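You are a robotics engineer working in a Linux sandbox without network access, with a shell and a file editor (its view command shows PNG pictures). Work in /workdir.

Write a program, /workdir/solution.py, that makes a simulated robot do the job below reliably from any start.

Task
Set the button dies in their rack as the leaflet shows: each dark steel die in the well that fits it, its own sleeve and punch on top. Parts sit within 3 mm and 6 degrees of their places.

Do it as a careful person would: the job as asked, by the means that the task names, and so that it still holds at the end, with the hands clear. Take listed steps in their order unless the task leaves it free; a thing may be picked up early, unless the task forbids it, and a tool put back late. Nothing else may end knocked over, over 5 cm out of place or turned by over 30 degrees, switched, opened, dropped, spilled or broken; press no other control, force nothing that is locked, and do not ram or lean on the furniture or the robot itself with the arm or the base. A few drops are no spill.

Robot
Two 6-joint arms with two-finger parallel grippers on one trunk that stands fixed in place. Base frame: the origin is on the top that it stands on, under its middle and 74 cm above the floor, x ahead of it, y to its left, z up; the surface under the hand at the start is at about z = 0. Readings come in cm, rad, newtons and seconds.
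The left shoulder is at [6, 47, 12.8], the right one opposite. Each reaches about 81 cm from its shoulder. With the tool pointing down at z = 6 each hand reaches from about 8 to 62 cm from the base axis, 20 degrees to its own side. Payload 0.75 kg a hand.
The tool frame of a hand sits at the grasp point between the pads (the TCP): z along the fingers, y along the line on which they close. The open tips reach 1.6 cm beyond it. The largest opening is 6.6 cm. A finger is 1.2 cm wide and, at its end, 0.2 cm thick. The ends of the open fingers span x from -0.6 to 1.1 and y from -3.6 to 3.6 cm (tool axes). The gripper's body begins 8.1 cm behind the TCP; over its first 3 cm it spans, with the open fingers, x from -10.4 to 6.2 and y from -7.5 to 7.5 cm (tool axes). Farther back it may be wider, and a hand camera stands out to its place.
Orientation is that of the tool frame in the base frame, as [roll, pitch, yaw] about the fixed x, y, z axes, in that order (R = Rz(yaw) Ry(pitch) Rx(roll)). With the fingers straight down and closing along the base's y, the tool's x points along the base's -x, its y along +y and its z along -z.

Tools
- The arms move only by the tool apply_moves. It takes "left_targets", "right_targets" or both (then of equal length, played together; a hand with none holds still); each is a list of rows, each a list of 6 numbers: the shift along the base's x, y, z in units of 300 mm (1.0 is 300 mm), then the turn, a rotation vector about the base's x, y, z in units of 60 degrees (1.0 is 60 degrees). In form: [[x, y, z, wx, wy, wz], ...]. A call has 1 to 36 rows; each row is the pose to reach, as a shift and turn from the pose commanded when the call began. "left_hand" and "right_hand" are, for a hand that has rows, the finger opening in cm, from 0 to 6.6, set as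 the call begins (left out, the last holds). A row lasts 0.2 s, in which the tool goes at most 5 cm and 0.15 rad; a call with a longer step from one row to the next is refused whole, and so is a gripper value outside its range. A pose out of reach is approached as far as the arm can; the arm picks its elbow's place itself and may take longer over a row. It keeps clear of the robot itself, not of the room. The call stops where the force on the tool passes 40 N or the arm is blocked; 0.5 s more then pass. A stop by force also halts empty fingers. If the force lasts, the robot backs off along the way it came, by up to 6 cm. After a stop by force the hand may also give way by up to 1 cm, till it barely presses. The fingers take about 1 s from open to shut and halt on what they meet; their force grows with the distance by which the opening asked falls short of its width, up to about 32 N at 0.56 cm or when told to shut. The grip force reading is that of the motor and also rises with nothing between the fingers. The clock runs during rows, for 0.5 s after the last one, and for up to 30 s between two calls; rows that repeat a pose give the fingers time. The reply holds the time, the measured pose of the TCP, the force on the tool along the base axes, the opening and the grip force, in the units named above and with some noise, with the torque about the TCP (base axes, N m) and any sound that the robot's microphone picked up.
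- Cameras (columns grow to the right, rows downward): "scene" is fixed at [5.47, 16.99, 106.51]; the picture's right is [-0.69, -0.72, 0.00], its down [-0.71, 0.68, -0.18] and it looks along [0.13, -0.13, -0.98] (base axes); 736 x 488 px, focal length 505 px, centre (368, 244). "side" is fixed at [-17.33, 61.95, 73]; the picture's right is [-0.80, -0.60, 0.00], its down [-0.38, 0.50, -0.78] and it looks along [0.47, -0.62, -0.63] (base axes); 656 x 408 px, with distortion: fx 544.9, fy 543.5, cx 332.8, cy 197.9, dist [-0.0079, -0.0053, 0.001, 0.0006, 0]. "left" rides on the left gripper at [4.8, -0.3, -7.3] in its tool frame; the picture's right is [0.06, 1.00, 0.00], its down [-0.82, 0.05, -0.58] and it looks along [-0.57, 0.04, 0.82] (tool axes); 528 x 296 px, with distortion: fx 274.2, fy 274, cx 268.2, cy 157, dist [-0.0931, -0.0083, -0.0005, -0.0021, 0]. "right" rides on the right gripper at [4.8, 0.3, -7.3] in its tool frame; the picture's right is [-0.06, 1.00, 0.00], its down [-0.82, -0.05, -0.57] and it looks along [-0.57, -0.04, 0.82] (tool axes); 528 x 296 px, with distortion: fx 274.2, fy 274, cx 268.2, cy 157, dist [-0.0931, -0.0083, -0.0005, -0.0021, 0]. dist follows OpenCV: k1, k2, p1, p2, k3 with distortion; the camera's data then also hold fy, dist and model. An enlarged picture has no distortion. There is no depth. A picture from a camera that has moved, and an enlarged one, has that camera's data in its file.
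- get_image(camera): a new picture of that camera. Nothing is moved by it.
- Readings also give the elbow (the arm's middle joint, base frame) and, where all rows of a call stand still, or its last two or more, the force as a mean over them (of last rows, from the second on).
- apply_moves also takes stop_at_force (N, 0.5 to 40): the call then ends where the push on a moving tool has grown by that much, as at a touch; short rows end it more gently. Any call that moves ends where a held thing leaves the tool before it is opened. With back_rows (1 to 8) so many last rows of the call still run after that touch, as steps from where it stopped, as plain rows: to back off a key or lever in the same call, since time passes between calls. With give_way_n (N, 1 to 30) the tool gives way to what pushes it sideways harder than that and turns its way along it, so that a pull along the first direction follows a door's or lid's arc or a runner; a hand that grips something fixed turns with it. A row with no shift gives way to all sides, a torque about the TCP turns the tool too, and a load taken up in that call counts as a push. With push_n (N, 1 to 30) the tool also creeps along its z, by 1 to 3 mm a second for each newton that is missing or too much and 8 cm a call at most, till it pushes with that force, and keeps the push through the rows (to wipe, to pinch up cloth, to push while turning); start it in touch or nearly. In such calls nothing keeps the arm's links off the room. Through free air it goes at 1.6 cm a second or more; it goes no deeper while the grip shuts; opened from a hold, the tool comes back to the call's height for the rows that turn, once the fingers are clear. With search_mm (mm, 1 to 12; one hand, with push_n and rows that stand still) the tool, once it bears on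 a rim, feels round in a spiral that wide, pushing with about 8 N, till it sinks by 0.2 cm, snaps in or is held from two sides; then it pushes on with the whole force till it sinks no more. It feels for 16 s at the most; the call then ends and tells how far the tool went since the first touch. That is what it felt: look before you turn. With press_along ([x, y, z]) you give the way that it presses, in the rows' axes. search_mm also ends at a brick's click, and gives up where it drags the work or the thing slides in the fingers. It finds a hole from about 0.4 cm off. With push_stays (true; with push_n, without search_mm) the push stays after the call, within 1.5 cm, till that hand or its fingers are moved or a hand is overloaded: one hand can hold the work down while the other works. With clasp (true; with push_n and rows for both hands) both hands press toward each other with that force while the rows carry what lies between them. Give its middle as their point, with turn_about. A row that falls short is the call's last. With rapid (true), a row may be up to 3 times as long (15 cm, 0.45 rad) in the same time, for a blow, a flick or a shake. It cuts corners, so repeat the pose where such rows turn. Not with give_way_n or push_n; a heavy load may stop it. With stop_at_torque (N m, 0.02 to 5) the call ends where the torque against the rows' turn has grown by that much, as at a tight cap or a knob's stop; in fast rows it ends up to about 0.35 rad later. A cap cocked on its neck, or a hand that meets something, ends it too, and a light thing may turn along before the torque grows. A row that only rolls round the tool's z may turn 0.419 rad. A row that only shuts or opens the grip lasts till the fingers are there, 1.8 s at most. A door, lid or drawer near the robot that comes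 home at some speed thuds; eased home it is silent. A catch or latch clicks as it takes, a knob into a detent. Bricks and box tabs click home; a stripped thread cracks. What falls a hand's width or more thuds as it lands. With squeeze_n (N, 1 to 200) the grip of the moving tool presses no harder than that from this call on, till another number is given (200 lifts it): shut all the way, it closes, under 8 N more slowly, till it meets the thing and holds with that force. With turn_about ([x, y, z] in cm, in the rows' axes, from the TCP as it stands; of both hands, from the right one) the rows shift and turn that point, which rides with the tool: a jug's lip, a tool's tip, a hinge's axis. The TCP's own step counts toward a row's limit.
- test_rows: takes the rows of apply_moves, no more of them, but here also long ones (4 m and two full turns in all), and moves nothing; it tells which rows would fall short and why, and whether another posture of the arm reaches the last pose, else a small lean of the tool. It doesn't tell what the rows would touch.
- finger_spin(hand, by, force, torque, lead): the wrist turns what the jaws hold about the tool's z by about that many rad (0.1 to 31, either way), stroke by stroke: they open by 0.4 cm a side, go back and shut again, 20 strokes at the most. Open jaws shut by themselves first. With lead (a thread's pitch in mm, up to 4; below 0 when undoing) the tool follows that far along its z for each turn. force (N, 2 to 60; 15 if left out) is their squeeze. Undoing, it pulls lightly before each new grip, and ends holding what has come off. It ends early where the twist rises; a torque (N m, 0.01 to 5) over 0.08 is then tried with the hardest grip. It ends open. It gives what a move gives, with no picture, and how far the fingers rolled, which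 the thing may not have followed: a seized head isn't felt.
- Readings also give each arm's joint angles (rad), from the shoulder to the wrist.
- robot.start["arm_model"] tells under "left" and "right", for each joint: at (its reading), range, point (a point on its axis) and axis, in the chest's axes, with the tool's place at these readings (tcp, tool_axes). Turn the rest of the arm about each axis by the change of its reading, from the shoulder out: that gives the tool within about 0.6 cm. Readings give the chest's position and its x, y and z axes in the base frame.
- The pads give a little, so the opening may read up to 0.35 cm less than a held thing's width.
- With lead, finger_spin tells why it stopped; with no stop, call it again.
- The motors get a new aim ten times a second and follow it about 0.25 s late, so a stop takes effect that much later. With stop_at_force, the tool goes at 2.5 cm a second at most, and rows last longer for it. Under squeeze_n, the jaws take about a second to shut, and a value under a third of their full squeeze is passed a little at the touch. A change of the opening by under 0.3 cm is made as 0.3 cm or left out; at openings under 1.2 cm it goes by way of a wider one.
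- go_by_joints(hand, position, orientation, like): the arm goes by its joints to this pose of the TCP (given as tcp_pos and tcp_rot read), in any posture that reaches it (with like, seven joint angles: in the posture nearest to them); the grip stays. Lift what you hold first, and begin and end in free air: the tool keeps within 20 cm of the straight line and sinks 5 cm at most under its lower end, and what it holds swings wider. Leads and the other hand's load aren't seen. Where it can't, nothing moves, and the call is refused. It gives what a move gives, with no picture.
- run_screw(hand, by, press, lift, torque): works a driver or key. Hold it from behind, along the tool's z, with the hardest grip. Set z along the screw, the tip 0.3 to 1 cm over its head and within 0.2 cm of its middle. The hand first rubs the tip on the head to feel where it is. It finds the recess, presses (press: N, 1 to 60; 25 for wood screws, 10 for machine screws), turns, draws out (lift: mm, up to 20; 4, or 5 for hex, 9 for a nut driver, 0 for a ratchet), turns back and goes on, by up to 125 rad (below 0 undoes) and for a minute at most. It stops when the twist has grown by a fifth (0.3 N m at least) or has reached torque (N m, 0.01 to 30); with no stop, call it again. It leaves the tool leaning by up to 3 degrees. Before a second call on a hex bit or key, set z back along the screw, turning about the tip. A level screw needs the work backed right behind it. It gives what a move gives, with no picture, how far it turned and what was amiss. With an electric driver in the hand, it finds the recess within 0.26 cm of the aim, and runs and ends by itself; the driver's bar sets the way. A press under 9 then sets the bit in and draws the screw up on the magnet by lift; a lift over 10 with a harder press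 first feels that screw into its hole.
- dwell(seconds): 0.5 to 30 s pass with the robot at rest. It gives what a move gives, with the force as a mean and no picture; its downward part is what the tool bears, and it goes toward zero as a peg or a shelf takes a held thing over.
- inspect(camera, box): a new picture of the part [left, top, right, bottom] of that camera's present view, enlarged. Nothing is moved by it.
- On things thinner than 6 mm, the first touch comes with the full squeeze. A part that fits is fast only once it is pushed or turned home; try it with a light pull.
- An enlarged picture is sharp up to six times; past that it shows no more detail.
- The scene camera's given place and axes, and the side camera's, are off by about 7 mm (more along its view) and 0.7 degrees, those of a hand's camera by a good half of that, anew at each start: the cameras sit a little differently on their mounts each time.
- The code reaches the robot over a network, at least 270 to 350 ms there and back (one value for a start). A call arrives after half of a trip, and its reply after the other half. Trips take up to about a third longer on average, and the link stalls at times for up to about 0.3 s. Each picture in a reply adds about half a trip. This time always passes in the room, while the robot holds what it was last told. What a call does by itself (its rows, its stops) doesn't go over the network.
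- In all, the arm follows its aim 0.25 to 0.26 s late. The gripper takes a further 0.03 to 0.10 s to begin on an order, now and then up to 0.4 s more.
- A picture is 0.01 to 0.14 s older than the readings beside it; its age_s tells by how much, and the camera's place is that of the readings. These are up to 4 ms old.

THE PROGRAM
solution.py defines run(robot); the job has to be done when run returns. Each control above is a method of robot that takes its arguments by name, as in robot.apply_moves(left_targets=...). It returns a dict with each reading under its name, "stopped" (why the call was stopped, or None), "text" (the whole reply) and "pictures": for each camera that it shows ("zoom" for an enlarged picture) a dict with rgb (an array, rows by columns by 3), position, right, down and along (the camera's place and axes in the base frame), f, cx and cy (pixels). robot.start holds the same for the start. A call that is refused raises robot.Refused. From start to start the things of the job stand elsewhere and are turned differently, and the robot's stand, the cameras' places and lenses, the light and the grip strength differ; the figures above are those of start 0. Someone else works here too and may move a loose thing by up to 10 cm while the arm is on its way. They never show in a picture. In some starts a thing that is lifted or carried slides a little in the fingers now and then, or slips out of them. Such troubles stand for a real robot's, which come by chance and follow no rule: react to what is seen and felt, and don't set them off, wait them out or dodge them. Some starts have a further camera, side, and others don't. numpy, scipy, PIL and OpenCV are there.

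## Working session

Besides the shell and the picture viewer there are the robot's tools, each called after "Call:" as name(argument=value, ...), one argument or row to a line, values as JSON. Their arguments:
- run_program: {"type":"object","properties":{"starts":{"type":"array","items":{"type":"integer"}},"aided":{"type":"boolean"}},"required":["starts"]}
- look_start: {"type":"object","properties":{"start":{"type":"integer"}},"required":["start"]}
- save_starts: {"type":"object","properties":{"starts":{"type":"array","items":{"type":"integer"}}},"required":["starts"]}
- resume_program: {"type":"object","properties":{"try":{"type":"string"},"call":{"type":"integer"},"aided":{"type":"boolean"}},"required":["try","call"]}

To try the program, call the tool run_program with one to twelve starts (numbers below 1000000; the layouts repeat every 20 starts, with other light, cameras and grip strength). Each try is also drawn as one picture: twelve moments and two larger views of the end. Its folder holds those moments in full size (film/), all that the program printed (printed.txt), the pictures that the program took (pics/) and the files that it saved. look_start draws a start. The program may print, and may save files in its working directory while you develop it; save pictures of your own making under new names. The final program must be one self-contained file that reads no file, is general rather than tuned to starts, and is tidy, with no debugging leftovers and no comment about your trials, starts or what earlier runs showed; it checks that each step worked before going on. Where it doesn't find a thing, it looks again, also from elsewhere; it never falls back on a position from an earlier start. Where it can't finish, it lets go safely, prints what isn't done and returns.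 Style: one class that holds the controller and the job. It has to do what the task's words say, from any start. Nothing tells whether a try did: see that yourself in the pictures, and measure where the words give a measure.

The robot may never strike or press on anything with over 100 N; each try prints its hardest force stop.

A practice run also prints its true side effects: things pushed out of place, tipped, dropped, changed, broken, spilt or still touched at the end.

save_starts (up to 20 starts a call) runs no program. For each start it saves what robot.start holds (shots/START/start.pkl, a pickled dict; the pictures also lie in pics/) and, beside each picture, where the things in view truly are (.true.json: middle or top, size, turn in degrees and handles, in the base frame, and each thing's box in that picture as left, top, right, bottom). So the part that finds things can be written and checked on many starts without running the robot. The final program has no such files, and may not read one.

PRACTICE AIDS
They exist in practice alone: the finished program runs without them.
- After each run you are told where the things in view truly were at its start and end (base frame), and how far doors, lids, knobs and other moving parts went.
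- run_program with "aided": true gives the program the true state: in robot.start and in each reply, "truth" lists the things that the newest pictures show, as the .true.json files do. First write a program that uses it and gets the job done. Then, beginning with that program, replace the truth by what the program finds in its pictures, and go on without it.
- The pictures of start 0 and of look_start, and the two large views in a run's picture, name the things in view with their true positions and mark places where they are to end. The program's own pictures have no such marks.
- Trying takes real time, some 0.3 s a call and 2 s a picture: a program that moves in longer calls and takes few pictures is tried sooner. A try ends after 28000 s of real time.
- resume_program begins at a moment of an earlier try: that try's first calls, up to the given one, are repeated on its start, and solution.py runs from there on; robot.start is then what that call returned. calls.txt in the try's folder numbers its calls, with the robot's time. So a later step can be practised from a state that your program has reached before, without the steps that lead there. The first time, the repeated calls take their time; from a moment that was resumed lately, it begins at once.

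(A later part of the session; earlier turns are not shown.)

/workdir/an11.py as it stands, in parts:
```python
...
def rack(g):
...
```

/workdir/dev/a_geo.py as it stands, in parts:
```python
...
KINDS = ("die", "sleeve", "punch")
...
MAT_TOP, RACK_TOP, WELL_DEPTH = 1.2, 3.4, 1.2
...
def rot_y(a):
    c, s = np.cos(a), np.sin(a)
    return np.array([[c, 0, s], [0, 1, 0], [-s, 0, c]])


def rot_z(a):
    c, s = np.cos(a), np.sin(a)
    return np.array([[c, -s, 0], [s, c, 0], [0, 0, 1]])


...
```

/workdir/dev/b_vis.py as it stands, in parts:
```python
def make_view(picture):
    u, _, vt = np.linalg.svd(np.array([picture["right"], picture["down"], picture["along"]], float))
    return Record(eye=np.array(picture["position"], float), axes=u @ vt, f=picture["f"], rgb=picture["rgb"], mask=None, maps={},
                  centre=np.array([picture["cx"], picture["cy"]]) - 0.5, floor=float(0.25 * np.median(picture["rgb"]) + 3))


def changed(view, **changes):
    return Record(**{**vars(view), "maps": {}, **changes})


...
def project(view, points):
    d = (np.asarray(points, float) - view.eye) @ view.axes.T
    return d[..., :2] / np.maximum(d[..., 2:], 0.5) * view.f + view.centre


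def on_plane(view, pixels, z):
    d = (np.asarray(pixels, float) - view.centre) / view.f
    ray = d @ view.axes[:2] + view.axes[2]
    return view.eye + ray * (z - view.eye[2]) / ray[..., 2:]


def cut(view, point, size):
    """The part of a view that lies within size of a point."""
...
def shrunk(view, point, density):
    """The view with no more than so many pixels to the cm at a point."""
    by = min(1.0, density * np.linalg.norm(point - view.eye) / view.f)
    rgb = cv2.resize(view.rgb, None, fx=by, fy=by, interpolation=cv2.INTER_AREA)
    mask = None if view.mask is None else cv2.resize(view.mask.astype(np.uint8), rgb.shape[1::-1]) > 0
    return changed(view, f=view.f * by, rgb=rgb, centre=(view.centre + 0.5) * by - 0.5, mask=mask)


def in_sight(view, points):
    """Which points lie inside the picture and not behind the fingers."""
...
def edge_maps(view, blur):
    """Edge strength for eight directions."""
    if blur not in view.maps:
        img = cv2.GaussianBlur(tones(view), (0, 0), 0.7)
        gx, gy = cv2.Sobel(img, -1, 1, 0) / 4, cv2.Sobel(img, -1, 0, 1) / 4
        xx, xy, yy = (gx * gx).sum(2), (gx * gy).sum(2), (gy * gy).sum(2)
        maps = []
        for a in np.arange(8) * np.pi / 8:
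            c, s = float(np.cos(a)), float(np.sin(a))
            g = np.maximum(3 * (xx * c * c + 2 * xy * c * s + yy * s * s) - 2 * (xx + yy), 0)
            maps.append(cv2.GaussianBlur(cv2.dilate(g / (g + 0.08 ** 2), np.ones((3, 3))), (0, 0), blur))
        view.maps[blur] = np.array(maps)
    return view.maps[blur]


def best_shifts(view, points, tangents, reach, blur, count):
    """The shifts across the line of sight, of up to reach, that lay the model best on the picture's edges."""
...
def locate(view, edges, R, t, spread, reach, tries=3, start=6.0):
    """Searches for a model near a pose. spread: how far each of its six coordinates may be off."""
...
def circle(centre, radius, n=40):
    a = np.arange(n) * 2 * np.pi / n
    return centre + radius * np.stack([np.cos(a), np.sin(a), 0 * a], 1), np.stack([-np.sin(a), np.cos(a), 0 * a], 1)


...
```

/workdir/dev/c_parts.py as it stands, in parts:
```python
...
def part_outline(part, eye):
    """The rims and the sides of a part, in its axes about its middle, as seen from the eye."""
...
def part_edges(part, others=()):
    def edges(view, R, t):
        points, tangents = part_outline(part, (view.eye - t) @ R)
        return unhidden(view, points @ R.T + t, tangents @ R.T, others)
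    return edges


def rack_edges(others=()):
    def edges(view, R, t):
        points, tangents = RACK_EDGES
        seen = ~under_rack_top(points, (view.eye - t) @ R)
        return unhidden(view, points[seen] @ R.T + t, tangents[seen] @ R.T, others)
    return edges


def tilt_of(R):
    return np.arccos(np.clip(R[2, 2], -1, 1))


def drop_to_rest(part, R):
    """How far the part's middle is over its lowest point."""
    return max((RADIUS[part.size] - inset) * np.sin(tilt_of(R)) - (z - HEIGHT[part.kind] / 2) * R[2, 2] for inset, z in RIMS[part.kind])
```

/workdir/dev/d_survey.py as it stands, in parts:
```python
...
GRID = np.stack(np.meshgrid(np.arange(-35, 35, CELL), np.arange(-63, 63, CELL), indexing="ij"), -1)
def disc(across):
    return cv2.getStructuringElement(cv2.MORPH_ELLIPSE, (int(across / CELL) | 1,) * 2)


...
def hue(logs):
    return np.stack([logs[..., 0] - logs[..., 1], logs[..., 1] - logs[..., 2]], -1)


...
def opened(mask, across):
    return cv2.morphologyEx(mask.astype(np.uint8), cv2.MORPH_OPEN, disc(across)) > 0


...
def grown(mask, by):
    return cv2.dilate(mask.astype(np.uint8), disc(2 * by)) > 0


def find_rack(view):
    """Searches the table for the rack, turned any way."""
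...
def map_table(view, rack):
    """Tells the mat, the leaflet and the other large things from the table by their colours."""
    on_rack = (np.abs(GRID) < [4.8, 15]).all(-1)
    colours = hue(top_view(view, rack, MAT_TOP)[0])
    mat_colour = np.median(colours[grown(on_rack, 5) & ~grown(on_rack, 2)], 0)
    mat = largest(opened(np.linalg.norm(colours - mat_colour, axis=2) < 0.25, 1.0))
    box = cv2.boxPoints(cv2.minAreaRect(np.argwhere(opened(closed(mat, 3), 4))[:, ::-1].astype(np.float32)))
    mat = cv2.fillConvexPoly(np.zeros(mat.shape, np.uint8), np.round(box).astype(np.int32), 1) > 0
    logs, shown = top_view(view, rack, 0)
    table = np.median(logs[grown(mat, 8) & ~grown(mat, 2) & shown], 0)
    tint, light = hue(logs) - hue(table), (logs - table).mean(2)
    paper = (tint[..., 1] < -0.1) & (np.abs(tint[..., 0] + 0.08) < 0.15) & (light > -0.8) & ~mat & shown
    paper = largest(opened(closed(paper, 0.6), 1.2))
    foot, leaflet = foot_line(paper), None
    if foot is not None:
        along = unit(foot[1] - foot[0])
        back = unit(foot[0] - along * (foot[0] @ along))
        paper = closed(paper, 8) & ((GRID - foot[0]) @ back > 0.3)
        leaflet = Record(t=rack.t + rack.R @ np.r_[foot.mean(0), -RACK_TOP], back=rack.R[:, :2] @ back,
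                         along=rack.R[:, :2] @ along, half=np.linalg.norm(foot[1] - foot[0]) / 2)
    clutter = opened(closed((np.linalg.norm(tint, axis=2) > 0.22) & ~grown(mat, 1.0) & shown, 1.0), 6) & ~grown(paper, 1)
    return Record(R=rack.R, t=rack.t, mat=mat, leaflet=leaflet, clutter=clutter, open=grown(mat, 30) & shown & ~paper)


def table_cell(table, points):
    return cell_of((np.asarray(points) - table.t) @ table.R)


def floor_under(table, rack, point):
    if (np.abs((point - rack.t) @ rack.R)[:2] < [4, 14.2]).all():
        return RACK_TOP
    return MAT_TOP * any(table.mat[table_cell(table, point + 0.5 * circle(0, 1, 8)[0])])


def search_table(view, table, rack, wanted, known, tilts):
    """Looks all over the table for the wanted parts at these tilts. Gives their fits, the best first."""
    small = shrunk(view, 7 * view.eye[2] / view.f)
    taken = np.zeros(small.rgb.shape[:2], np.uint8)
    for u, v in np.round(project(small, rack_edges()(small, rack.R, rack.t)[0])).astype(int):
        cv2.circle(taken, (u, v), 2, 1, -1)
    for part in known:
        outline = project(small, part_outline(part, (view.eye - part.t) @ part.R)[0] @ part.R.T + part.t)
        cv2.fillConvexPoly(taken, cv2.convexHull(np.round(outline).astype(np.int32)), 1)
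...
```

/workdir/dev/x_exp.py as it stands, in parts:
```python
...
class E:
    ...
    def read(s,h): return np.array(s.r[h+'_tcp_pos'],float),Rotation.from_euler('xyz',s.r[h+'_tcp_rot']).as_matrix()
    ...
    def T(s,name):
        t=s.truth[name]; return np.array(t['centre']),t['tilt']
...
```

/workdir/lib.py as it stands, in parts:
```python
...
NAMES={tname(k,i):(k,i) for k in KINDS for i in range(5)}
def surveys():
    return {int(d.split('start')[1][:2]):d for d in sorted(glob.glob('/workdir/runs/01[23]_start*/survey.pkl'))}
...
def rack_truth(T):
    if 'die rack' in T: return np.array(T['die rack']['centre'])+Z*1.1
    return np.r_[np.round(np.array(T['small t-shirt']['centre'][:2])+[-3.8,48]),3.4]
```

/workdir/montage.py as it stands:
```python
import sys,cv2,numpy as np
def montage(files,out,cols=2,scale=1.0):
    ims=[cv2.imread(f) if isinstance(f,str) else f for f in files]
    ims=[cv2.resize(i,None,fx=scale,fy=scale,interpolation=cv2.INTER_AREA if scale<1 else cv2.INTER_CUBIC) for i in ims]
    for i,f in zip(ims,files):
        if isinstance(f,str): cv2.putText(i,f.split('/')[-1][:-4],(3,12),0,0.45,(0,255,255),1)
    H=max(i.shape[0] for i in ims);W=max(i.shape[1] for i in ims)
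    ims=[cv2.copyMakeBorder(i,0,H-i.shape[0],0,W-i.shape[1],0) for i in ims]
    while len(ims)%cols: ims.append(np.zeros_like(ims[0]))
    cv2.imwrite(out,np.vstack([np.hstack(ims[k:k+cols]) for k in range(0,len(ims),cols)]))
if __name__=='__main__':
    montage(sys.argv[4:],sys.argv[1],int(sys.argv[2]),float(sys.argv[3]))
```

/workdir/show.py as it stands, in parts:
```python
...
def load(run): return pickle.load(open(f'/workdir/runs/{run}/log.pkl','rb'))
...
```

Call:
run_program(
  starts=[42,44,46,47,48,49,51,52,54,56],
  aided=true,
)

```text
start 42: the program ran to its end; ended at 17 s after 16 calls; force stops 0; side effects: none; picture: runs/014_start42/film.png
truly, at the start (base frame, cm): tiny button die middle [42.0, 17.3, 2.9], turned -116.0 degrees; tiny die sleeve middle [22.1, 11.6, 2.4], turned 27.0 degrees; tiny die punch middle [25.1, -18.5, 2.6], turned 110.0 degrees; small button die middle [45.9, -29.5, 1.5], turned 93.0 degrees; small die sleeve middle [21.0, 41.6, 1.6], turned -5.0 degrees; small die punch middle [21.1, 16.9, 2.6], turned 45.0 degrees; medium button die middle [27.8, 34.7, 2.9], turned -52.0 degrees; medium die sleeve middle [33.4, -29.6, 2.4], turned 136.0 degrees; medium die punch middle [39.4, -6.4, 2.6], turned 69.0 degrees; large button die middle [41.9, 5.3, 2.9], turned 96.0 degrees; large die sleeve middle [20.2, -5.1, 2.4], turned -98.0 degrees; large die punch middle [33.9, 36.0, 2.6], turned -74.0 degrees; giant button die middle [31.4, -16.0, 2.9], turned 81.0 degrees; giant die sleeve middle [22.4, 25.8, 2.4], turned -35.0 degrees; giant die punch middle [20.1, -27.5, 2.6], turned 84.0 degrees; die rack middle [30.0, 3.0, 2.3], turned -90.0 degrees
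truly, at the end (base frame, cm): tiny button die middle [42.0, 17.3, 2.9], turned -116.0 degrees; tiny die sleeve middle [22.1, 11.6, 2.4], turned 27.0 degrees; tiny die punch middle [25.1, -18.5, 2.6], turned 110.0 degrees; small button die middle [45.9, -29.5, 1.5], turned 93.0 degrees; small die sleeve middle [21.0, 41.6, 1.6], turned -5.0 degrees; small die punch middle [21.1, 16.9, 2.6], turned 45.0 degrees; medium button die middle [27.8, 34.7, 2.9], turned -52.0 degrees; medium die sleeve middle [33.4, -29.6, 2.4], turned 136.0 degrees; medium die punch middle [39.4, -6.4, 2.6], turned 69.0 degrees; large button die middle [41.9, 5.3, 2.9], turned 96.0 degrees; large die sleeve middle [20.2, -5.1, 2.4], turned -98.0 degrees; large die punch middle [33.9, 36.0, 2.6], turned -74.0 degrees; giant button die middle [31.4, -16.0, 2.9], turned 81.0 degrees; giant die sleeve middle [22.4, 25.8, 2.4], turned -35.0 degrees; giant die punch middle [20.1, -27.5, 2.6], turned 84.0 degrees; small t-shirt middle [33.8, -45.0, 3.2], its own corners (two of the hem, then the upper outer ends) [[24.0, -47.9, 0.6], [32.9, -49.2, 0.2], [40.9, -52.2, 0.3], [30.3, -35.6, 0.1]], the middle of its top edge [43.7, -41.5, 1.0], 23% lying open
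4 13 0.85 [((488, 736, 3), 2681.5, 1472.0, 976.0), ((488, 736, 3), 2681.5, 1472.0, 488.0)] 670.4

start 44: the program ran to its end; ended at 16 s after 11 calls; force stops 0; side effects: none; picture: runs/014_start44/film.png
truly, at the start (base frame, cm): tiny button die middle [35.3, 6.9, 2.9], turned -32.0 degrees; tiny die sleeve middle [36.7, -14.0, 2.4], turned -95.0 degrees; tiny die punch middle [39.0, -6.6, 1.1], turned 100.0 degrees; small button die middle [33.4, -32.0, 2.9], turned -113.0 degrees; small die sleeve middle [22.0, 31.8, 2.4], turned -112.0 degrees; small die punch middle [28.1, 16.6, 2.6], turned 32.0 degrees; medium button die middle [16.5, 25.5, 2.9], turned 1.0 degrees; medium die sleeve middle [34.6, -25.1, 2.4], turned 6.0 degrees; medium die punch middle [35.1, 14.1, 2.6], turned -88.0 degrees; large button die middle [36.8, 0.9, 2.9], turned -172.0 degrees; large die sleeve middle [16.0, -10.4, 2.4], turned -35.0 degrees; large die punch middle [34.7, 37.4, 1.8], turned -160.0 degrees; giant button die middle [20.8, -21.5, 2.9], turned -173.0 degrees; giant die sleeve middle [27.6, 23.4, 2.4], turned -25.0 degrees; giant die punch middle [19.0, -30.2, 2.6], turned -37.0 degrees; die rack middle [25.0, -2.0, 2.3], turned -90.0 degrees
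truly, at the end (base frame, cm): tiny button die middle [35.3, 6.9, 2.9], turned -32.0 degrees; tiny die sleeve middle [36.7, -14.0, 2.4], turned -95.0 degrees; tiny die punch middle [39.0, -6.6, 1.1], turned 100.0 degrees; small button die middle [33.4, -32.0, 2.9], turned -113.0 degrees; small die sleeve middle [22.0, 31.8, 2.4], turned -112.0 degrees; small die punch middle [28.1, 16.6, 2.6], turned 32.0 degrees; medium button die middle [16.5, 25.5, 2.9], turned 1.0 degrees; medium die sleeve middle [34.6, -25.1, 2.4], turned 6.0 degrees; medium die punch middle [35.1, 14.1, 2.6], turned -88.0 degrees; large button die middle [36.8, 0.9, 2.9], turned -172.0 degrees; large die sleeve middle [16.0, -10.4, 2.4], turned -35.0 degrees; large die punch middle [34.7, 37.4, 1.8], turned -160.0 degrees; giant button die middle [20.8, -21.5, 2.9], turned -173.0 degrees; giant die sleeve middle [27.6, 23.4, 2.4], turned -25.0 degrees; giant die punch middle [19.0, -30.2, 2.6], turned -37.0 degrees; small t-shirt middle [28.8, -50.0, 3.2], its own corners (two of the hem, then the upper outer ends) [[19.0, -52.9, 0.6], [27.9, -54.2, 0.2], [35.9, -57.2, 0.3], [25.3, -40.6, 0.1]], the middle of its top edge [38.7, -46.5, 1.0], 23% lying open
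3 8 0.83 [((488, 736, 3), 1701.3, 1105.5, 733.0), ((488, 736, 3), 1701.3, 1105.5, 247.0)] 566.3

start 46: the program ran to its end; ended at 14 s after 12 calls; force stops 0; side effects: none; picture: runs/014_start46/film.png
truly, at the start (base frame, cm): tiny button die middle [44.7, -2.8, 1.3], turned -90.0 degrees; tiny die sleeve middle [22.4, -13.0, 2.4], turned 120.0 degrees; tiny die punch middle [37.9, 16.1, 2.6], turned -137.0 degrees; small button die middle [45.3, -9.1, 1.9], turned 86.0 degrees; small die sleeve middle [43.8, 14.3, 1.8], turned 102.0 degrees; small die punch middle [37.4, -7.0, 2.6], turned 6.0 degrees; medium button die middle [29.5, 33.6, 2.9], turned -176.0 degrees; medium die sleeve middle [26.9, -30.0, 2.4], turned -172.0 degrees; medium die punch middle [22.3, 11.0, 2.6], turned -112.0 degrees; large button die middle [35.2, 24.9, 2.9], turned 109.0 degrees; large die sleeve middle [30.2, -20.7, 2.4], turned 127.0 degrees; large die punch middle [27.1, 26.1, 2.6], turned 23.0 degrees; giant button die middle [41.3, -16.0, 2.9], turned -140.0 degrees; giant die sleeve middle [20.7, 19.9, 2.4], turned -97.0 degrees; giant die punch middle [39.0, -27.1, 2.6], turned -88.0 degrees; die rack middle [30.0, 3.0, 2.3], turned -90.0 degrees
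truly, at the end (base frame, cm): tiny button die middle [44.7, -2.8, 1.3], turned -90.0 degrees; tiny die sleeve middle [22.4, -13.0, 2.4], turned 120.0 degrees; tiny die punch middle [37.9, 16.1, 2.6], turned -137.0 degrees; small button die middle [45.3, -9.1, 1.9], turned 86.0 degrees; small die sleeve middle [43.8, 14.3, 1.8], turned 102.0 degrees; small die punch middle [37.4, -7.0, 2.6], turned 6.0 degrees; medium button die middle [29.5, 33.6, 2.9], turned -176.0 degrees; medium die sleeve middle [26.9, -30.0, 2.4], turned -172.0 degrees; medium die punch middle [22.3, 11.0, 2.6], turned -112.0 degrees; large button die middle [35.2, 24.9, 2.9], turned 109.0 degrees; large die sleeve middle [30.2, -20.7, 2.4], turned 127.0 degrees; large die punch middle [27.1, 26.1, 2.6], turned 23.0 degrees; giant button die middle [41.3, -16.0, 2.9], turned -140.0 degrees; giant die sleeve middle [20.7, 19.9, 2.4], turned -97.0 degrees; giant die punch middle [39.0, -27.1, 2.6], turned -88.0 degrees; small t-shirt middle [33.8, -45.0, 3.2], its own corners (two of the hem, then the upper outer ends) [[24.0, -47.9, 0.6], [32.9, -49.2, 0.2], [40.9, -52.2, 0.3], [30.3, -35.6, 0.1]], the middle of its top edge [43.7, -41.5, 1.0], 23% lying open
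3 9 0.8 [((488, 736, 3), 2013.9, 1105.5, 733.0), ((488, 736, 3), 2013.9, 1105.5, 247.0)] 670.4

start 47: the program ran to its end; ended at 14 s after 11 calls; force stops 0; side effects: none; picture: runs/014_start47/film.png
truly, at the start (base frame, cm): tiny button die middle [25.7, 18.5, 2.9], turned 148.0 degrees; tiny die sleeve middle [32.6, 8.8, 2.4], turned 34.0 degrees; tiny die punch middle [17.8, -19.7, 2.6], turned -160.0 degrees; small button die middle [34.5, -27.0, 2.9], turned 178.0 degrees; small die sleeve middle [13.7, 36.3, 1.6], turned 2.0 degrees; small die punch middle [35.4, -12.4, 2.6], turned -173.0 degrees; medium button die middle [23.8, 36.8, 1.8], turned 176.0 degrees; medium die sleeve middle [17.5, -29.2, 2.4], turned 45.0 degrees; medium die punch middle [17.1, 8.6, 2.6], turned 2.0 degrees; large button die middle [34.3, -2.0, 2.9], turned -90.0 degrees; large die sleeve middle [23.5, -36.2, 2.4], turned 90.0 degrees; large die punch middle [16.3, 23.0, 2.6], turned -132.0 degrees; giant button die middle [25.0, -21.4, 2.9], turned -90.0 degrees; giant die sleeve middle [35.6, 21.7, 2.4], turned -123.0 degrees; giant die punch middle [33.0, -35.0, 2.6], turned -90.0 degrees; button die leaflet middle [50.3, -2.5, 13.3], turned -90.0 degrees
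truly, at the end (base frame, cm): tiny button die middle [25.7, 18.5, 2.9], turned 148.0 degrees; tiny die sleeve middle [32.6, 8.8, 2.4], turned 34.0 degrees; tiny die punch middle [17.8, -19.7, 2.6], turned -160.0 degrees; small button die middle [34.5, -27.0, 2.9], turned 178.0 degrees; small die sleeve middle [13.7, 36.3, 1.6], turned 2.0 degrees; small die punch middle [35.4, -12.4, 2.6], turned -173.0 degrees; medium button die middle [23.8, 36.8, 1.8], turned 176.0 degrees; medium die sleeve middle [17.5, -29.2, 2.4], turned 45.0 degrees; medium die punch middle [17.1, 8.6, 2.6], turned 2.0 degrees; large button die middle [34.3, -2.0, 2.9], turned -90.0 degrees; large die sleeve middle [23.5, -36.2, 2.4], turned 90.0 degrees; large die punch middle [16.3, 23.0, 2.6], turned -132.0 degrees; giant button die middle [25.0, -21.4, 2.9], turned -90.0 degrees; giant die sleeve middle [35.6, 21.7, 2.4], turned -123.0 degrees; giant die punch middle [33.0, -35.0, 2.6], turned -90.0 degrees; small t-shirt middle [28.8, -50.0, 3.2], its own corners (two of the hem, then the upper outer ends) [[19.0, -52.9, 0.6], [27.9, -54.2, 0.2], [35.9, -57.2, 0.3], [25.3, -40.6, 0.1]], the middle of its top edge [38.7, -46.5, 1.0], 23% lying open
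3 8 0.83 [((488, 736, 3), 1768.9, 1105.5, 733.0), ((488, 736, 3), 1768.9, 1105.5, 247.0)] 588.8

start 48: the program ran to its end; ended at 14 s after 12 calls; force stops 0; side effects: none; picture: runs/014_start48/film.png
truly, at the start (base frame, cm): tiny button die middle [21.5, 12.1, 2.9], turned -52.0 degrees; tiny die sleeve middle [41.6, 18.6, 2.4], turned 65.0 degrees; tiny die punch middle [41.1, -7.1, 2.6], turned 29.0 degrees; small button die middle [20.8, -15.2, 2.9], turned 17.0 degrees; small die sleeve middle [23.1, 46.8, 1.5], turned -5.0 degrees; small die punch middle [44.2, 9.1, 1.3], turned -93.0 degrees; medium button die middle [20.8, 18.6, 2.9], turned -139.0 degrees; medium die sleeve middle [32.7, -24.8, 2.4], turned -90.0 degrees; medium die punch middle [41.0, 28.7, 2.6], turned 75.0 degrees; large button die middle [38.9, 5.7, 2.9], turned 180.0 degrees; large die sleeve middle [28.2, -18.2, 2.4], turned 170.0 degrees; large die punch middle [30.7, 35.9, 2.6], turned 160.0 degrees; giant button die middle [30.0, -11.4, 2.9], turned -90.0 degrees; giant die sleeve middle [20.3, 28.3, 2.4], turned -169.0 degrees; giant die punch middle [41.3, -17.3, 2.6], turned 137.0 degrees; die rack middle [30.0, 8.0, 2.3], turned -90.0 degrees
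truly, at the end (base frame, cm): tiny button die middle [21.5, 12.1, 2.9], turned -52.0 degrees; tiny die sleeve middle [41.6, 18.6, 2.4], turned 65.0 degrees; tiny die punch middle [41.1, -7.1, 2.6], turned 29.0 degrees; small button die middle [20.8, -15.2, 2.9], turned 17.0 degrees; small die sleeve middle [23.1, 46.8, 1.5], turned -5.0 degrees; small die punch middle [44.2, 9.1, 1.3], turned -93.0 degrees; medium button die middle [20.8, 18.6, 2.9], turned -139.0 degrees; medium die sleeve middle [32.7, -24.8, 2.4], turned -90.0 degrees; medium die punch middle [41.0, 28.7, 2.6], turned 75.0 degrees; large button die middle [38.9, 5.7, 2.9], turned 180.0 degrees; large die sleeve middle [28.2, -18.2, 2.4], turned 170.0 degrees; large die punch middle [30.7, 35.9, 2.6], turned 160.0 degrees; giant button die middle [30.0, -11.4, 2.9], turned -90.0 degrees; giant die sleeve middle [20.3, 28.3, 2.4], turned -169.0 degrees; giant die punch middle [41.3, -17.3, 2.6], turned 137.0 degrees; small t-shirt middle [33.8, -40.0, 3.2], its own corners (two of the hem, then the upper outer ends) [[24.0, -42.9, 0.6], [32.9, -44.2, 0.2], [40.9, -47.2, 0.3], [30.3, -30.6, 0.1]], the middle of its top edge [43.7, -36.5, 1.0], 23% lying open
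3 9 0.81 [((488, 736, 3), 1977.7, 1105.5, 733.0), ((488, 736, 3), 1977.7, 1105.5, 247.0)] 658.3

start 49: the program ran to its end; ended at 15 s after 14 calls; force stops 0; side effects: none; picture: runs/014_start49/film.png
truly, at the start (base frame, cm): tiny button die middle [22.8, 13.4, 2.9], turned -174.0 degrees; tiny die sleeve middle [38.7, 1.4, 2.4], turned -102.0 degrees; tiny die punch middle [44.1, 4.9, 1.1], turned -35.0 degrees; small button die middle [29.3, -36.5, 2.9], turned -17.0 degrees; small die sleeve middle [27.9, 33.6, 2.4], turned 125.0 degrees; small die punch middle [22.9, -17.0, 2.6], turned -8.0 degrees; medium button die middle [21.2, 32.9, 2.9], turned -148.0 degrees; medium die sleeve middle [24.4, -27.6, 2.4], turned 168.0 degrees; medium die punch middle [31.7, 18.3, 2.6], turned 146.0 degrees; large button die middle [40.3, -10.1, 2.9], turned -21.0 degrees; large die sleeve middle [30.0, -28.2, 2.4], turned -90.0 degrees; large die punch middle [29.4, 24.7, 2.6], turned -38.0 degrees; giant button die middle [30.0, -21.4, 2.9], turned -90.0 degrees; giant die sleeve middle [41.1, 27.8, 2.4], turned 86.0 degrees; giant die punch middle [38.1, -29.4, 2.6], turned -126.0 degrees; die rack middle [30.0, -2.0, 2.3], turned -90.0 degrees
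truly, at the end (base frame, cm): tiny button die middle [22.8, 13.4, 2.9], turned -174.0 degrees; tiny die sleeve middle [38.7, 1.4, 2.4], turned -102.0 degrees; tiny die punch middle [44.1, 4.9, 1.1], turned -35.0 degrees; small button die middle [29.3, -36.5, 2.9], turned -17.0 degrees; small die sleeve middle [27.9, 33.6, 2.4], turned 125.0 degrees; small die punch middle [22.9, -17.0, 2.6], turned -8.0 degrees; medium button die middle [21.2, 32.9, 2.9], turned -148.0 degrees; medium die sleeve middle [24.4, -27.6, 2.4], turned 168.0 degrees; medium die punch middle [31.7, 18.3, 2.6], turned 146.0 degrees; large button die middle [40.3, -10.1, 2.9], turned -21.0 degrees; large die sleeve middle [30.0, -28.2, 2.4], turned -90.0 degrees; large die punch middle [29.4, 24.7, 2.6], turned -38.0 degrees; giant button die middle [30.0, -21.4, 2.9], turned -90.0 degrees; giant die sleeve middle [41.1, 27.8, 2.4], turned 86.0 degrees; giant die punch middle [38.1, -29.4, 2.6], turned -126.0 degrees; small t-shirt middle [33.8, -50.0, 3.2], its own corners (two of the hem, then the upper outer ends) [[24.0, -52.9, 0.6], [32.9, -54.2, 0.2], [40.9, -57.2, 0.3], [30.3, -40.6, 0.1]], the middle of its top edge [43.7, -46.5, 1.0], 23% lying open
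4 11 0.79 [((488, 736, 3), 1761.5, 736.0, 976.0), ((488, 736, 3), 1761.5, 736.0, 488.0)] 440.4

start 51: the program ran to its end; ended at 14 s after 12 calls; force stops 0; side effects: none; picture: runs/014_start51/film.png
truly, at the start (base frame, cm): tiny button die middle [46.7, 21.9, 2.9], turned 8.0 degrees; tiny die sleeve middle [43.6, 2.4, 2.4], turned 175.0 degrees; tiny die punch middle [28.1, -2.4, 2.6], turned -13.0 degrees; small button die middle [27.2, -19.1, 2.9], turned -58.0 degrees; small die sleeve middle [25.6, 24.5, 2.4], turned -114.0 degrees; small die punch middle [27.1, -6.9, 2.6], turned -109.0 degrees; medium button die middle [30.1, 32.6, 2.9], turned -116.0 degrees; medium die sleeve middle [42.0, -19.4, 2.4], turned -176.0 degrees; medium die punch middle [49.1, 16.6, 1.6], turned -134.0 degrees; large button die middle [44.3, 8.0, 2.9], turned -90.0 degrees; large die sleeve middle [35.0, -18.2, 2.4], turned -90.0 degrees; large die punch middle [29.5, 40.5, 2.6], turned -26.0 degrees; giant button die middle [35.0, -11.4, 2.9], turned -90.0 degrees; giant die sleeve middle [45.9, 38.1, 2.4], turned 42.0 degrees; giant die punch middle [43.0, -25.0, 2.6], turned -90.0 degrees; die rack middle [35.0, 8.0, 2.3], turned -90.0 degrees
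truly, at the end (base frame, cm): tiny button die middle [46.7, 21.9, 2.9], turned 8.0 degrees; tiny die sleeve middle [43.6, 2.4, 2.4], turned 175.0 degrees; tiny die punch middle [28.1, -2.4, 2.6], turned -13.0 degrees; small button die middle [27.2, -19.1, 2.9], turned -58.0 degrees; small die sleeve middle [25.6, 24.5, 2.4], turned -114.0 degrees; small die punch middle [27.1, -6.9, 2.6], turned -109.0 degrees; medium button die middle [30.1, 32.6, 2.9], turned -116.0 degrees; medium die sleeve middle [42.0, -19.4, 2.4], turned -176.0 degrees; medium die punch middle [49.1, 16.6, 1.6], turned -134.0 degrees; large button die middle [44.3, 8.0, 2.9], turned -90.0 degrees; large die sleeve middle [35.0, -18.2, 2.4], turned -90.0 degrees; large die punch middle [29.5, 40.5, 2.6], turned -26.0 degrees; giant button die middle [35.0, -11.4, 2.9], turned -90.0 degrees; giant die sleeve middle [45.9, 38.1, 2.4], turned 42.0 degrees; giant die punch middle [43.0, -25.0, 2.6], turned -90.0 degrees; small t-shirt middle [38.8, -40.0, 3.2], its own corners (two of the hem, then the upper outer ends) [[29.0, -42.9, 0.6], [37.9, -44.2, 0.2], [45.9, -47.3, 0.3], [35.3, -30.6, 0.1]], the middle of its top edge [48.7, -36.5, 1.0], 23% lying open
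3 9 0.81 [((488, 736, 3), 1735.5, 1105.5, 733.0), ((488, 736, 3), 1735.5, 1105.5, 247.0)] 577.7

start 52: the program ran to its end; ended at 14 s after 12 calls; force stops 0; side effects: none; picture: runs/014_start52/film.png
truly, at the start (base frame, cm): tiny button die middle [16.6, 16.6, 2.9], turned 10.0 degrees; tiny die sleeve middle [40.0, -16.9, 1.3], turned -90.0 degrees; tiny die punch middle [28.9, -21.7, 2.6], turned 31.0 degrees; small button die middle [36.8, -29.6, 2.9], turned 151.0 degrees; small die sleeve middle [19.1, 22.7, 2.4], turned 34.0 degrees; small die punch middle [35.1, -7.6, 2.6], turned 147.0 degrees; medium button die middle [23.8, 33.1, 2.9], turned -110.0 degrees; medium die sleeve middle [35.7, -35.7, 2.4], turned 108.0 degrees; medium die punch middle [35.8, 8.9, 2.6], turned 151.0 degrees; large button die middle [34.6, 0.4, 2.9], turned 3.0 degrees; large die sleeve middle [25.0, -28.2, 2.4], turned -90.0 degrees; large die punch middle [30.6, 36.4, 1.8], turned 3.0 degrees; giant button die middle [16.1, -16.9, 2.9], turned -149.0 degrees; giant die sleeve middle [33.0, 24.2, 2.4], turned -90.0 degrees; giant die punch middle [17.3, -30.9, 2.6], turned 77.0 degrees; die rack middle [25.0, -2.0, 2.3], turned -90.0 degrees
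truly, at the end (base frame, cm): tiny button die middle [16.6, 16.6, 2.9], turned 10.0 degrees; tiny die sleeve middle [40.0, -16.9, 1.3], turned -90.0 degrees; tiny die punch middle [28.9, -21.7, 2.6], turned 31.0 degrees; small button die middle [36.8, -29.6, 2.9], turned 151.0 degrees; small die sleeve middle [19.1, 22.7, 2.4], turned 34.0 degrees; small die punch middle [35.1, -7.6, 2.6], turned 147.0 degrees; medium button die middle [23.8, 33.1, 2.9], turned -110.0 degrees; medium die sleeve middle [35.7, -35.7, 2.4], turned 108.0 degrees; medium die punch middle [35.8, 8.9, 2.6], turned 151.0 degrees; large button die middle [34.6, 0.4, 2.9], turned 3.0 degrees; large die sleeve middle [25.0, -28.2, 2.4], turned -90.0 degrees; large die punch middle [30.6, 36.4, 1.8], turned 3.0 degrees; giant button die middle [16.1, -16.9, 2.9], turned -149.0 degrees; giant die sleeve middle [33.0, 24.2, 2.4], turned -90.0 degrees; giant die punch middle [17.3, -30.9, 2.6], turned 77.0 degrees; small t-shirt middle [28.8, -50.0, 3.2], its own corners (two of the hem, then the upper outer ends) [[19.0, -52.9, 0.6], [27.9, -54.2, 0.2], [35.9, -57.2, 0.3], [25.3, -40.6, 0.1]], the middle of its top edge [38.7, -46.5, 1.0], 23% lying open
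3 9 0.78 [((488, 736, 3), 1971.7, 1105.5, 733.0), ((488, 736, 3), 1971.7, 1105.5, 247.0)] 656.3

start 54: the program ran to its end; ended at 16 s after 13 calls; force stops 0; side effects: none; picture: runs/014_start54/film.png
truly, at the start (base frame, cm): tiny button die middle [38.3, 22.8, 2.9], turned 56.0 degrees; tiny die sleeve middle [44.8, -9.9, 2.4], turned 86.0 degrees; tiny die punch middle [43.0, -16.4, 2.6], turned -90.0 degrees; small button die middle [39.9, -22.7, 2.9], turned 77.0 degrees; small die sleeve middle [29.1, 29.1, 2.4], turned 82.0 degrees; small die punch middle [44.3, -5.0, 2.6], turned -90.0 degrees; medium button die middle [25.7, 14.7, 2.9], turned 103.0 degrees; medium die sleeve middle [40.2, -30.3, 2.4], turned 170.0 degrees; medium die punch middle [43.6, 19.5, 2.6], turned 159.0 degrees; large button die middle [46.5, 6.4, 2.9], turned -146.0 degrees; large die sleeve middle [46.4, -30.9, 2.4], turned 61.0 degrees; large die punch middle [31.9, 40.6, 1.8], turned 179.0 degrees; giant button die middle [35.0, -16.4, 2.9], turned -90.0 degrees; giant die sleeve middle [42.0, 40.1, 2.0], turned -31.0 degrees; giant die punch middle [28.5, -26.5, 2.6], turned -154.0 degrees; die rack middle [35.0, 3.0, 2.3], turned -90.0 degrees
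truly, at the end (base frame, cm): tiny button die middle [38.3, 22.8, 2.9], turned 56.0 degrees; tiny die sleeve middle [44.8, -9.9, 2.4], turned 86.0 degrees; tiny die punch middle [43.0, -16.4, 2.6], turned -90.0 degrees; small button die middle [39.9, -22.7, 2.9], turned 77.0 degrees; small die sleeve middle [29.1, 29.1, 2.4], turned 82.0 degrees; small die punch middle [44.3, -5.0, 2.6], turned -90.0 degrees; medium button die middle [25.7, 14.7, 2.9], turned 103.0 degrees; medium die sleeve middle [40.2, -30.3, 2.4], turned 170.0 degrees; medium die punch middle [43.6, 19.5, 2.6], turned 159.0 degrees; large button die middle [46.5, 6.4, 2.9], turned -146.0 degrees; large die sleeve middle [46.4, -30.9, 2.4], turned 61.0 degrees; large die punch middle [31.9, 40.6, 1.8], turned 179.0 degrees; giant button die middle [35.0, -16.4, 2.9], turned -90.0 degrees; giant die sleeve middle [42.0, 40.1, 2.0], turned -31.0 degrees; giant die punch middle [28.5, -26.5, 2.6], turned -154.0 degrees; small t-shirt middle [38.8, -45.0, 3.2], its own corners (two of the hem, then the upper outer ends) [[29.0, -47.9, 0.6], [37.9, -49.2, 0.2], [45.9, -52.3, 0.3], [35.3, -35.6, 0.1]], the middle of its top edge [48.7, -41.5, 1.0], 23% lying open
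4 10 0.77 [((488, 736, 3), 2681.5, 736.0, 976.0), ((488, 736, 3), 2681.5, 736.0, 488.0)] 670.4

start 56: the program ran to its end; ended at 16 s after 14 calls; force stops 0; side effects: none; picture: runs/014_start56/film.png
truly, at the start (base frame, cm): tiny button die middle [26.5, 18.4, 2.9], turned 64.0 degrees; tiny die sleeve middle [27.2, 5.5, 2.4], turned -16.0 degrees; tiny die punch middle [42.6, -15.7, 2.6], turned 167.0 degrees; small button die middle [43.0, -28.2, 2.9], turned -90.0 degrees; small die sleeve middle [34.5, 22.8, 2.4], turned 122.0 degrees; small die punch middle [44.0, 17.8, 2.6], turned 73.0 degrees; medium button die middle [25.5, 24.1, 2.9], turned -93.0 degrees; medium die sleeve middle [34.4, -30.5, 2.4], turned 135.0 degrees; medium die punch middle [43.1, 9.5, 2.6], turned -14.0 degrees; large button die middle [44.3, -2.0, 2.9], turned -90.0 degrees; large die sleeve middle [25.7, -26.2, 2.4], turned -79.0 degrees; large die punch middle [50.5, 34.1, 1.8], turned -33.0 degrees; giant button die middle [35.0, -21.4, 2.9], turned -90.0 degrees; giant die sleeve middle [31.1, 30.4, 2.4], turned 156.0 degrees; giant die punch middle [46.8, -34.2, 2.6], turned -141.0 degrees; die rack middle [35.0, -2.0, 2.3], turned -90.0 degrees
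truly, at the end (base frame, cm): tiny button die middle [26.5, 18.4, 2.9], turned 64.0 degrees; tiny die sleeve middle [27.2, 5.5, 2.4], turned -16.0 degrees; tiny die punch middle [42.6, -15.7, 2.6], turned 167.0 degrees; small button die middle [43.0, -28.2, 2.9], turned -90.0 degrees; small die sleeve middle [34.5, 22.8, 2.4], turned 122.0 degrees; small die punch middle [44.0, 17.8, 2.6], turned 73.0 degrees; medium button die middle [25.5, 24.1, 2.9], turned -93.0 degrees; medium die sleeve middle [34.4, -30.5, 2.4], turned 135.0 degrees; medium die punch middle [43.1, 9.5, 2.6], turned -14.0 degrees; large button die middle [44.3, -2.0, 2.9], turned -90.0 degrees; large die sleeve middle [25.7, -26.2, 2.4], turned -79.0 degrees; large die punch middle [50.5, 34.1, 1.8], turned -33.0 degrees; giant button die middle [35.0, -21.4, 2.9], turned -90.0 degrees; giant die sleeve middle [31.1, 30.4, 2.4], turned 156.0 degrees; giant die punch middle [46.8, -34.2, 2.6], turned -141.0 degrees; small t-shirt middle [38.8, -50.0, 3.2], its own corners (two of the hem, then the upper outer ends) [[29.0, -52.9, 0.6], [37.9, -54.2, 0.2], [45.9, -57.3, 0.3], [35.3, -40.6, 0.1]], the middle of its top edge [48.7, -46.5, 1.0], 23% lying open
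4 11 0.82 [((488, 736, 3), 2592.9, 1472.0, -488.0), ((488, 736, 3), 2592.9, 736.0, 976.0)] 648.2
```

```bash
cd /workdir && python3 - <<'E'
s=open('dev/b_vis.py').read()
s=s.replace('''def changed(view''','''def stitched(pictures):
    """One view from enlarged pictures of equal scale."""
    h, w = pictures[0]["rgb"].shape[:2]
    centres = np.array([[p["cx"], p["cy"]] for p in pictures])
    corners = np.round(centres.max(0) - centres).astype(int)
    rgb = np.zeros((corners[:, 1].max() + h, corners[:, 0].max() + w, 3), np.uint8)
    for picture, (u, v) in zip(pictures, corners):
        rgb[v:v + h, u:u + w] = picture["rgb"]
    return changed(make_view(pictures[len(pictures) // 2]), rgb=rgb, centre=centres.max(0) - 0.5)


def changed(view''')
s=s.replace('''            maps.append(cv2.GaussianBlur(cv2.dilate(g / (g + 0.08 ** 2), np.ones((3, 3))), (0, 0), blur))
        view.maps[blur] = np.array(maps)''','''            maps.append(cv2.GaussianBlur(cv2.dilate(g / (g + 0.08 ** 2), np.ones((3, 3))), (0, 0), blur))
        view.maps[blur] = np.array(maps) - 0.7 * cv2.GaussianBlur(np.mean(maps, 0), (0, 0), 2 + blur)''')
open('dev/b_vis.py','w').write(s)
s=open('dev/d_survey.py').read()
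s=s[:s.index('def search_table')]+'''def brass_share(view, table, part, R, t):
    """How much of a part's place in the picture has the colour of brass."""
    points = part_outline(part, (view.eye - t) @ R)[0] @ R.T * 0.9 + t
    u, v = np.round(project(view, points[in_sight(view, points)])).astype(int).T
    return np.mean(hue(np.log(view.rgb[v, u] + 8.0))[:, 1] - table.hue[1] > 0.45) if len(u) else 0.0


def search_table(view, table, rack, wanted, known, tilts, over_rack):
    """Looks all over the table for the wanted parts at these tilts. Gives their fits, the best first."""
    small = shrunk(view, table.t, 8)
    taken = np.zeros(small.rgb.shape[:2], np.uint8)
    rack_points = rack_edges()(small, rack.R, rack.t)[0]
    for u, v in np.round(project(small, rack_points)).astype(int):
        cv2.circle(taken, (u, v), 2, 1, -1)
    for points in [part_outline(p, (view.eye - p.t) @ p.R)[0] @ p.R.T + p.t for p in known] + [rack_points] * (not over_rack):
        if len(points):
            cv2.fillConvexPoly(taken, cv2.convexHull(np.round(project(small, points)).astype(np.int32)), 1)
    poses = [rot_z(a) @ rot_y(tilt) for tilt in tilts for a in np.linspace(0, 2 * np.pi, 1 + int(20 * np.sin(tilt)), False)]
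    guesses = [[] for _ in wanted]
    for x, y in GRID[35::70, 35::70].reshape(-1, 2):
        middle = table.t + table.R @ [x, y, -1]
        tile = cut(small, middle, 12.5)
        if min(tile.rgb.shape[:2]) < 30:
            continue
        u, v = np.round(small.centre - tile.centre).astype(int)
        edge_maps(tile, 0.8)[:, taken[v:, u:][:tile.rgb.shape[0], :tile.rgb.shape[1]] > 0] = 0
        for part, found in zip(wanted, guesses):
            for R in poses:
                points, tangents = part_outline(part, (view.eye - middle) @ R)
                for shift, score in zip(*best_shifts(tile, points[::2] @ R.T + middle, tangents[::2] @ R.T, 9, 0.8, 4)):
                    t = on_plane(view, project(view, middle + shift), middle[2])
                    if score > 0.1 and table.open[table_cell(table, t)]:
                        found.append((score, R, t))
    fits = []
    for part, found in zip(wanted, guesses):
        tried = []
        for score, R, t in sorted(found, key=lambda g: -g[0])[:300]:
            near = [other for other, place in tried if np.linalg.norm(place - t) < 1.5]
            if len(tried) >= 6 + len(poses) or len(near) >= 8 or any(other is R for other in near):
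                continue
            share = brass_share(view, table, part, R, t)
            if share < 0.15 if part.kind == "sleeve" else share > 0.25:
                continue
            tried.append((R, t))
            t = on_plane(view, project(view, t), floor_under(table, rack, t) + drop_to_rest(part, R))
            fit = locate(cut(view, t, 4.5), part_edges(part, known), R, t, [1, 1, 0.5] + [0.2 if tilt_of(R) else 0.01] * 3, 0.5, 1, 3)
            fit.part, fit.evidence, fit.coarse, fit.share = part, (fit.score - 0.3) * fit.count, score, share
            fits.append(fit)
    return sorted(fits, key=lambda fit: -fit.evidence)
'''
s=s.replace("clutter=clutter, open=grown(mat, 30) & shown & ~paper)","clutter=clutter, hue=hue(table),\n                  open=shown & ~paper & ~opened(cv2.erode(clutter.astype(np.uint8), disc(3)), 1))")
open('dev/d_survey.py','w').write(s)
E
cat > t5.py <<'E'
from lib import *
ims=[]; cv2.setNumThreads(1)
SV={**{int(d.split('start')[1][:2]):d for d in sorted(glob.glob('runs/014_start*/survey.pkl'))},**(surveys() if len(sys.argv)>2 else {})}
for st,d in list(SV.items())[int(sys.argv[1])::2]:
    D=pickle.load(open(d,'rb')); v=stitched(D['tiles']); t0=time.time(); f=find_rack(make_view(D['plain']))
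    f2=locate(cut(v,f.t,20),rack_edges(),f.R,f.t,[1,1,2,.012,.012,.03],0,1,3); c=rack_truth(D['truth'])
    v.eye=v.eye+Z*(RACK_TOP-f2.t[2]); rack=Record(R=rot_z(np.arctan2(f2.R[1,0],f2.R[0,0])),t=np.r_[f2.t[:2],RACK_TOP])
    tb=map_table(v,rack); t1=time.time()
    parts=[Record(kind=k,size=i,R=None,t=None,n=n) for n,(k,i) in NAMES.items()]; known=[]; msg=''; lo=[]
    for kinds,tilts in((KINDS[:2],[0]),(KINDS,[0]),(KINDS,[0,.5,1.45])):
        want=[p for p in parts if p.t is None and p.kind in kinds]
        if not want: continue
        fits=search_table(v,tb,rack,want,known,tilts,False); bad=0
        for f in fits:
            p=f.part; T=D['truth'][p.n]; err=np.linalg.norm(((f.t-rack.t)@rack.R+c-T['centre'])[:2]); te=abs(np.degrees(tilt_of(f.R))-T['tilt']); ok=err<1 and te<15
            if p.t is not None or any(np.linalg.norm(f.t-k.t)<2.2 for k in known): continue
            if ok: p.t,p.R=f.t,f.R; known.append(p); lo.append((f.score,f.evidence,p.kind+str(p.size),err,len(tilts)>1,f.coarse))
            elif not bad and f.score>.4: bad=1; msg+=f' | false[{len(tilts)}] {p.kind}{p.size} s{f.score:.2f} e{f.evidence:.0f} d{err:.1f} tilt{np.degrees(tilt_of(f.R)):.0f}/{T["tilt"]}'
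    L=tb.leaflet; up=[x for x in lo if not x[4]]
    print(st,'t%.0f+%.0f'%(t1-t0,time.time()-t1),'maxerr %.2f'%max(x[3] for x in lo),'c%.2f'%min(x[5] for x in lo),'up',[round(float(min(x[0] for x in up if k in x[2])),2) for k in KINDS],[f'{x[2]} s{x[0]:.2f} e{x[1]:.0f}' for x in lo if x[4]],*['MISSING '+p.n for p in parts if p.t is None],msg,flush=True)
E
export OMP_NUM_THREADS=1; python3 t5.py 0 a > o0.txt & python3 t5.py 1 a > o1.txt; wait; cat o0.txt o1.txt | sort
```

```text
20 t1+6 maxerr 0.26 c0.44 up [0.73, 0.8, 0.61] ['punch3 s0.39 e12']  | false[3] punch3 s0.43 e16 d92.8 tilt77/90
21 t1+7 maxerr 0.15 c0.52 up [0.68, 0.75, 0.56] ['die1 s0.77 e76']  | false[1] die1 s0.45 e32 d47.5 tilt0/90 | false[1] die1 s0.45 e32 d47.5 tilt0/90
22 t1+10 maxerr 0.12 c0.45 up [0.67, 0.76, 0.65] ['sleeve1 s0.72 e86', 'die1 s0.76 e77']  | false[1] die1 s0.48 e38 d24.0 tilt0/90 | false[1] die1 s0.48 e38 d24.0 tilt0/90
23 t1+8 maxerr 0.84 c0.36 up [0.74, 0.76, 0.64] ['die1 s0.47 e30'] 
24 t1+8 maxerr 0.10 c0.55 up [0.71, 0.79, 0.58] [] MISSING tiny die punch MISSING large die punch  | false[1] punch0 s0.58 e21 d0.2 tilt0/92 | false[3] punch0 s0.62 e28 d0.3 tilt20/92
25 t1+6 maxerr 0.19 c0.38 up [0.72, 0.79, 0.61] ['punch3 s0.63 e46']  | false[1] punch3 s0.52 e12 d92.3 tilt0/90
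26 t1+11 maxerr 0.79 c0.43 up [0.66, 0.76, 0.64] ['sleeve1 s0.78 e113', 'die1 s0.70 e80', 'die0 s0.47 e26']  | false[1] sleeve1 s0.55 e60 d0.4 tilt0/33 | false[1] sleeve1 s0.55 e60 d0.4 tilt0/33 | false[3] die0 s0.55 e44 d68.6 tilt91/90
27 t1+10 maxerr 0.12 c0.47 up [0.74, 0.77, 0.63] ['sleeve1 s0.76 e94', 'die2 s0.78 e86']  | false[1] die2 s0.42 e26 d15.6 tilt0/90 | false[1] sleeve1 s0.40 e24 d0.1 tilt0/90
28 t1+8 maxerr 0.11 c0.41 up [0.75, 0.75, 0.62] ['sleeve1 s0.81 e105', 'punch1 s0.75 e55']  | false[1] sleeve1 s0.44 e32 d0.3 tilt0/90 | false[1] sleeve1 s0.44 e32 d0.3 tilt0/90
29 t1+6 maxerr 0.56 c0.42 up [0.71, 0.78, 0.67] ['punch0 s0.49 e17']  | false[1] punch0 s0.59 e22 d0.1 tilt0/77 | false[3] punch0 s0.59 e28 d0.3 tilt25/77
30 t1+3 maxerr 0.17 c0.58 up [0.72, 0.76, 0.6] [] 
32 t1+8 maxerr 0.28 c0.47 up [0.69, 0.78, 0.65] ['sleeve0 s0.71 e75', 'punch3 s0.70 e57']  | false[1] sleeve0 s0.48 e38 d0.1 tilt0/90 | false[1] sleeve0 s0.48 e38 d0.1 tilt0/90
34 t1+9 maxerr 0.17 c0.57 up [0.7, 0.73, 0.62] ['sleeve4 s0.75 e141'] MISSING large die punch  | false[1] sleeve4 s0.46 e50 d0.7 tilt0/25 | false[1] sleeve4 s0.46 e50 d0.7 tilt0/25 | false[3] punch3 s0.45 e19 d50.3 tilt78/77
36 t1+6 maxerr 0.35 c0.57 up [0.73, 0.79, 0.55] [] MISSING large die punch  | false[3] punch3 s0.52 e29 d63.0 tilt83/77
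38 t1+3 maxerr 0.10 c0.54 up [0.74, 0.78, 0.55] [] 
42 t1+9 maxerr 0.10 c0.46 up [0.7, 0.78, 0.67] ['sleeve1 s0.80 e103', 'die1 s0.75 e75'] 
44 t1+7 maxerr 0.30 c0.43 up [0.74, 0.75, 0.67] ['punch3 s0.67 e53', 'punch0 s0.75 e51'] 
46 t1+12 maxerr 0.44 c0.42 up [0.72, 0.8, 0.67] ['sleeve1 s0.84 e115', 'die0 s0.75 e67', 'die1 s0.39 e18']  | false[1] sleeve1 s0.49 e45 d0.3 tilt0/33 | false[1] sleeve1 s0.49 e45 d0.3 tilt0/33 | false[3] die1 s0.42 e22 d27.2 tilt91/72
47 t1+8 maxerr 0.55 c0.43 up [0.74, 0.77, 0.72] ['sleeve1 s0.75 e91', 'die2 s0.26 e-8']  | false[3] die2 s0.45 e28 d51.3 tilt82/90
48 t1+7 maxerr 0.14 c0.43 up [0.74, 0.78, 0.6] ['sleeve1 s0.83 e109', 'punch1 s0.76 e57']  | false[1] punch1 s0.46 e13 d0.3 tilt0/90
49 t1+5 maxerr 0.94 c0.43 up [0.67, 0.73, 0.58] ['punch0 s0.45 e16']  | false[3] punch0 s0.53 e25 d42.6 tilt80/77
51 t1+6 maxerr 0.22 c0.50 up [0.69, 0.77, 0.59] [] MISSING medium die punch  | false[3] punch2 s0.60 e32 d0.2 tilt21/77
52 t1+7 maxerr 0.15 c0.45 up [0.67, 0.78, 0.59] ['sleeve0 s0.71 e77', 'punch3 s0.68 e54'] 
54 t1+10 maxerr 0.45 c0.50 up [0.61, 0.73, 0.68] ['sleeve4 s0.80 e153', 'punch3 s0.71 e59']  | false[1] sleeve4 s0.43 e39 d0.6 tilt0/25 | false[1] sleeve4 s0.43 e39 d0.6 tilt0/25
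56 t1+6 maxerr 0.23 c0.46 up [0.61, 0.74, 0.69] ['punch3 s0.30 e0']  | false[3] punch3 s0.41 e9 d45.8 tilt23/77Traceback (most recent call last):
  File "/workdir/t5.py", line 20, in <module>
    print(st,'t%.0f+%.0f'%(t1-t0,time.time()-t1),'maxerr %.2f'%max(x[3] for x in lo),'c%.2f'%min(x[5] for x in lo),'up',[round(float(min(x[0] for x in up if k in x[2])),2) for k in KINDS],[f'{x[2]} s{x[0]:.2f} e{x[1]:.0f}' for x in lo if x[4]],*['MISSING '+p.n for p in parts if p.t is None],msg,flush=True)
                                                               ~~~^^^^^^^^^^^^^^^^^^
ValueError: max() iterable argument is empty
```

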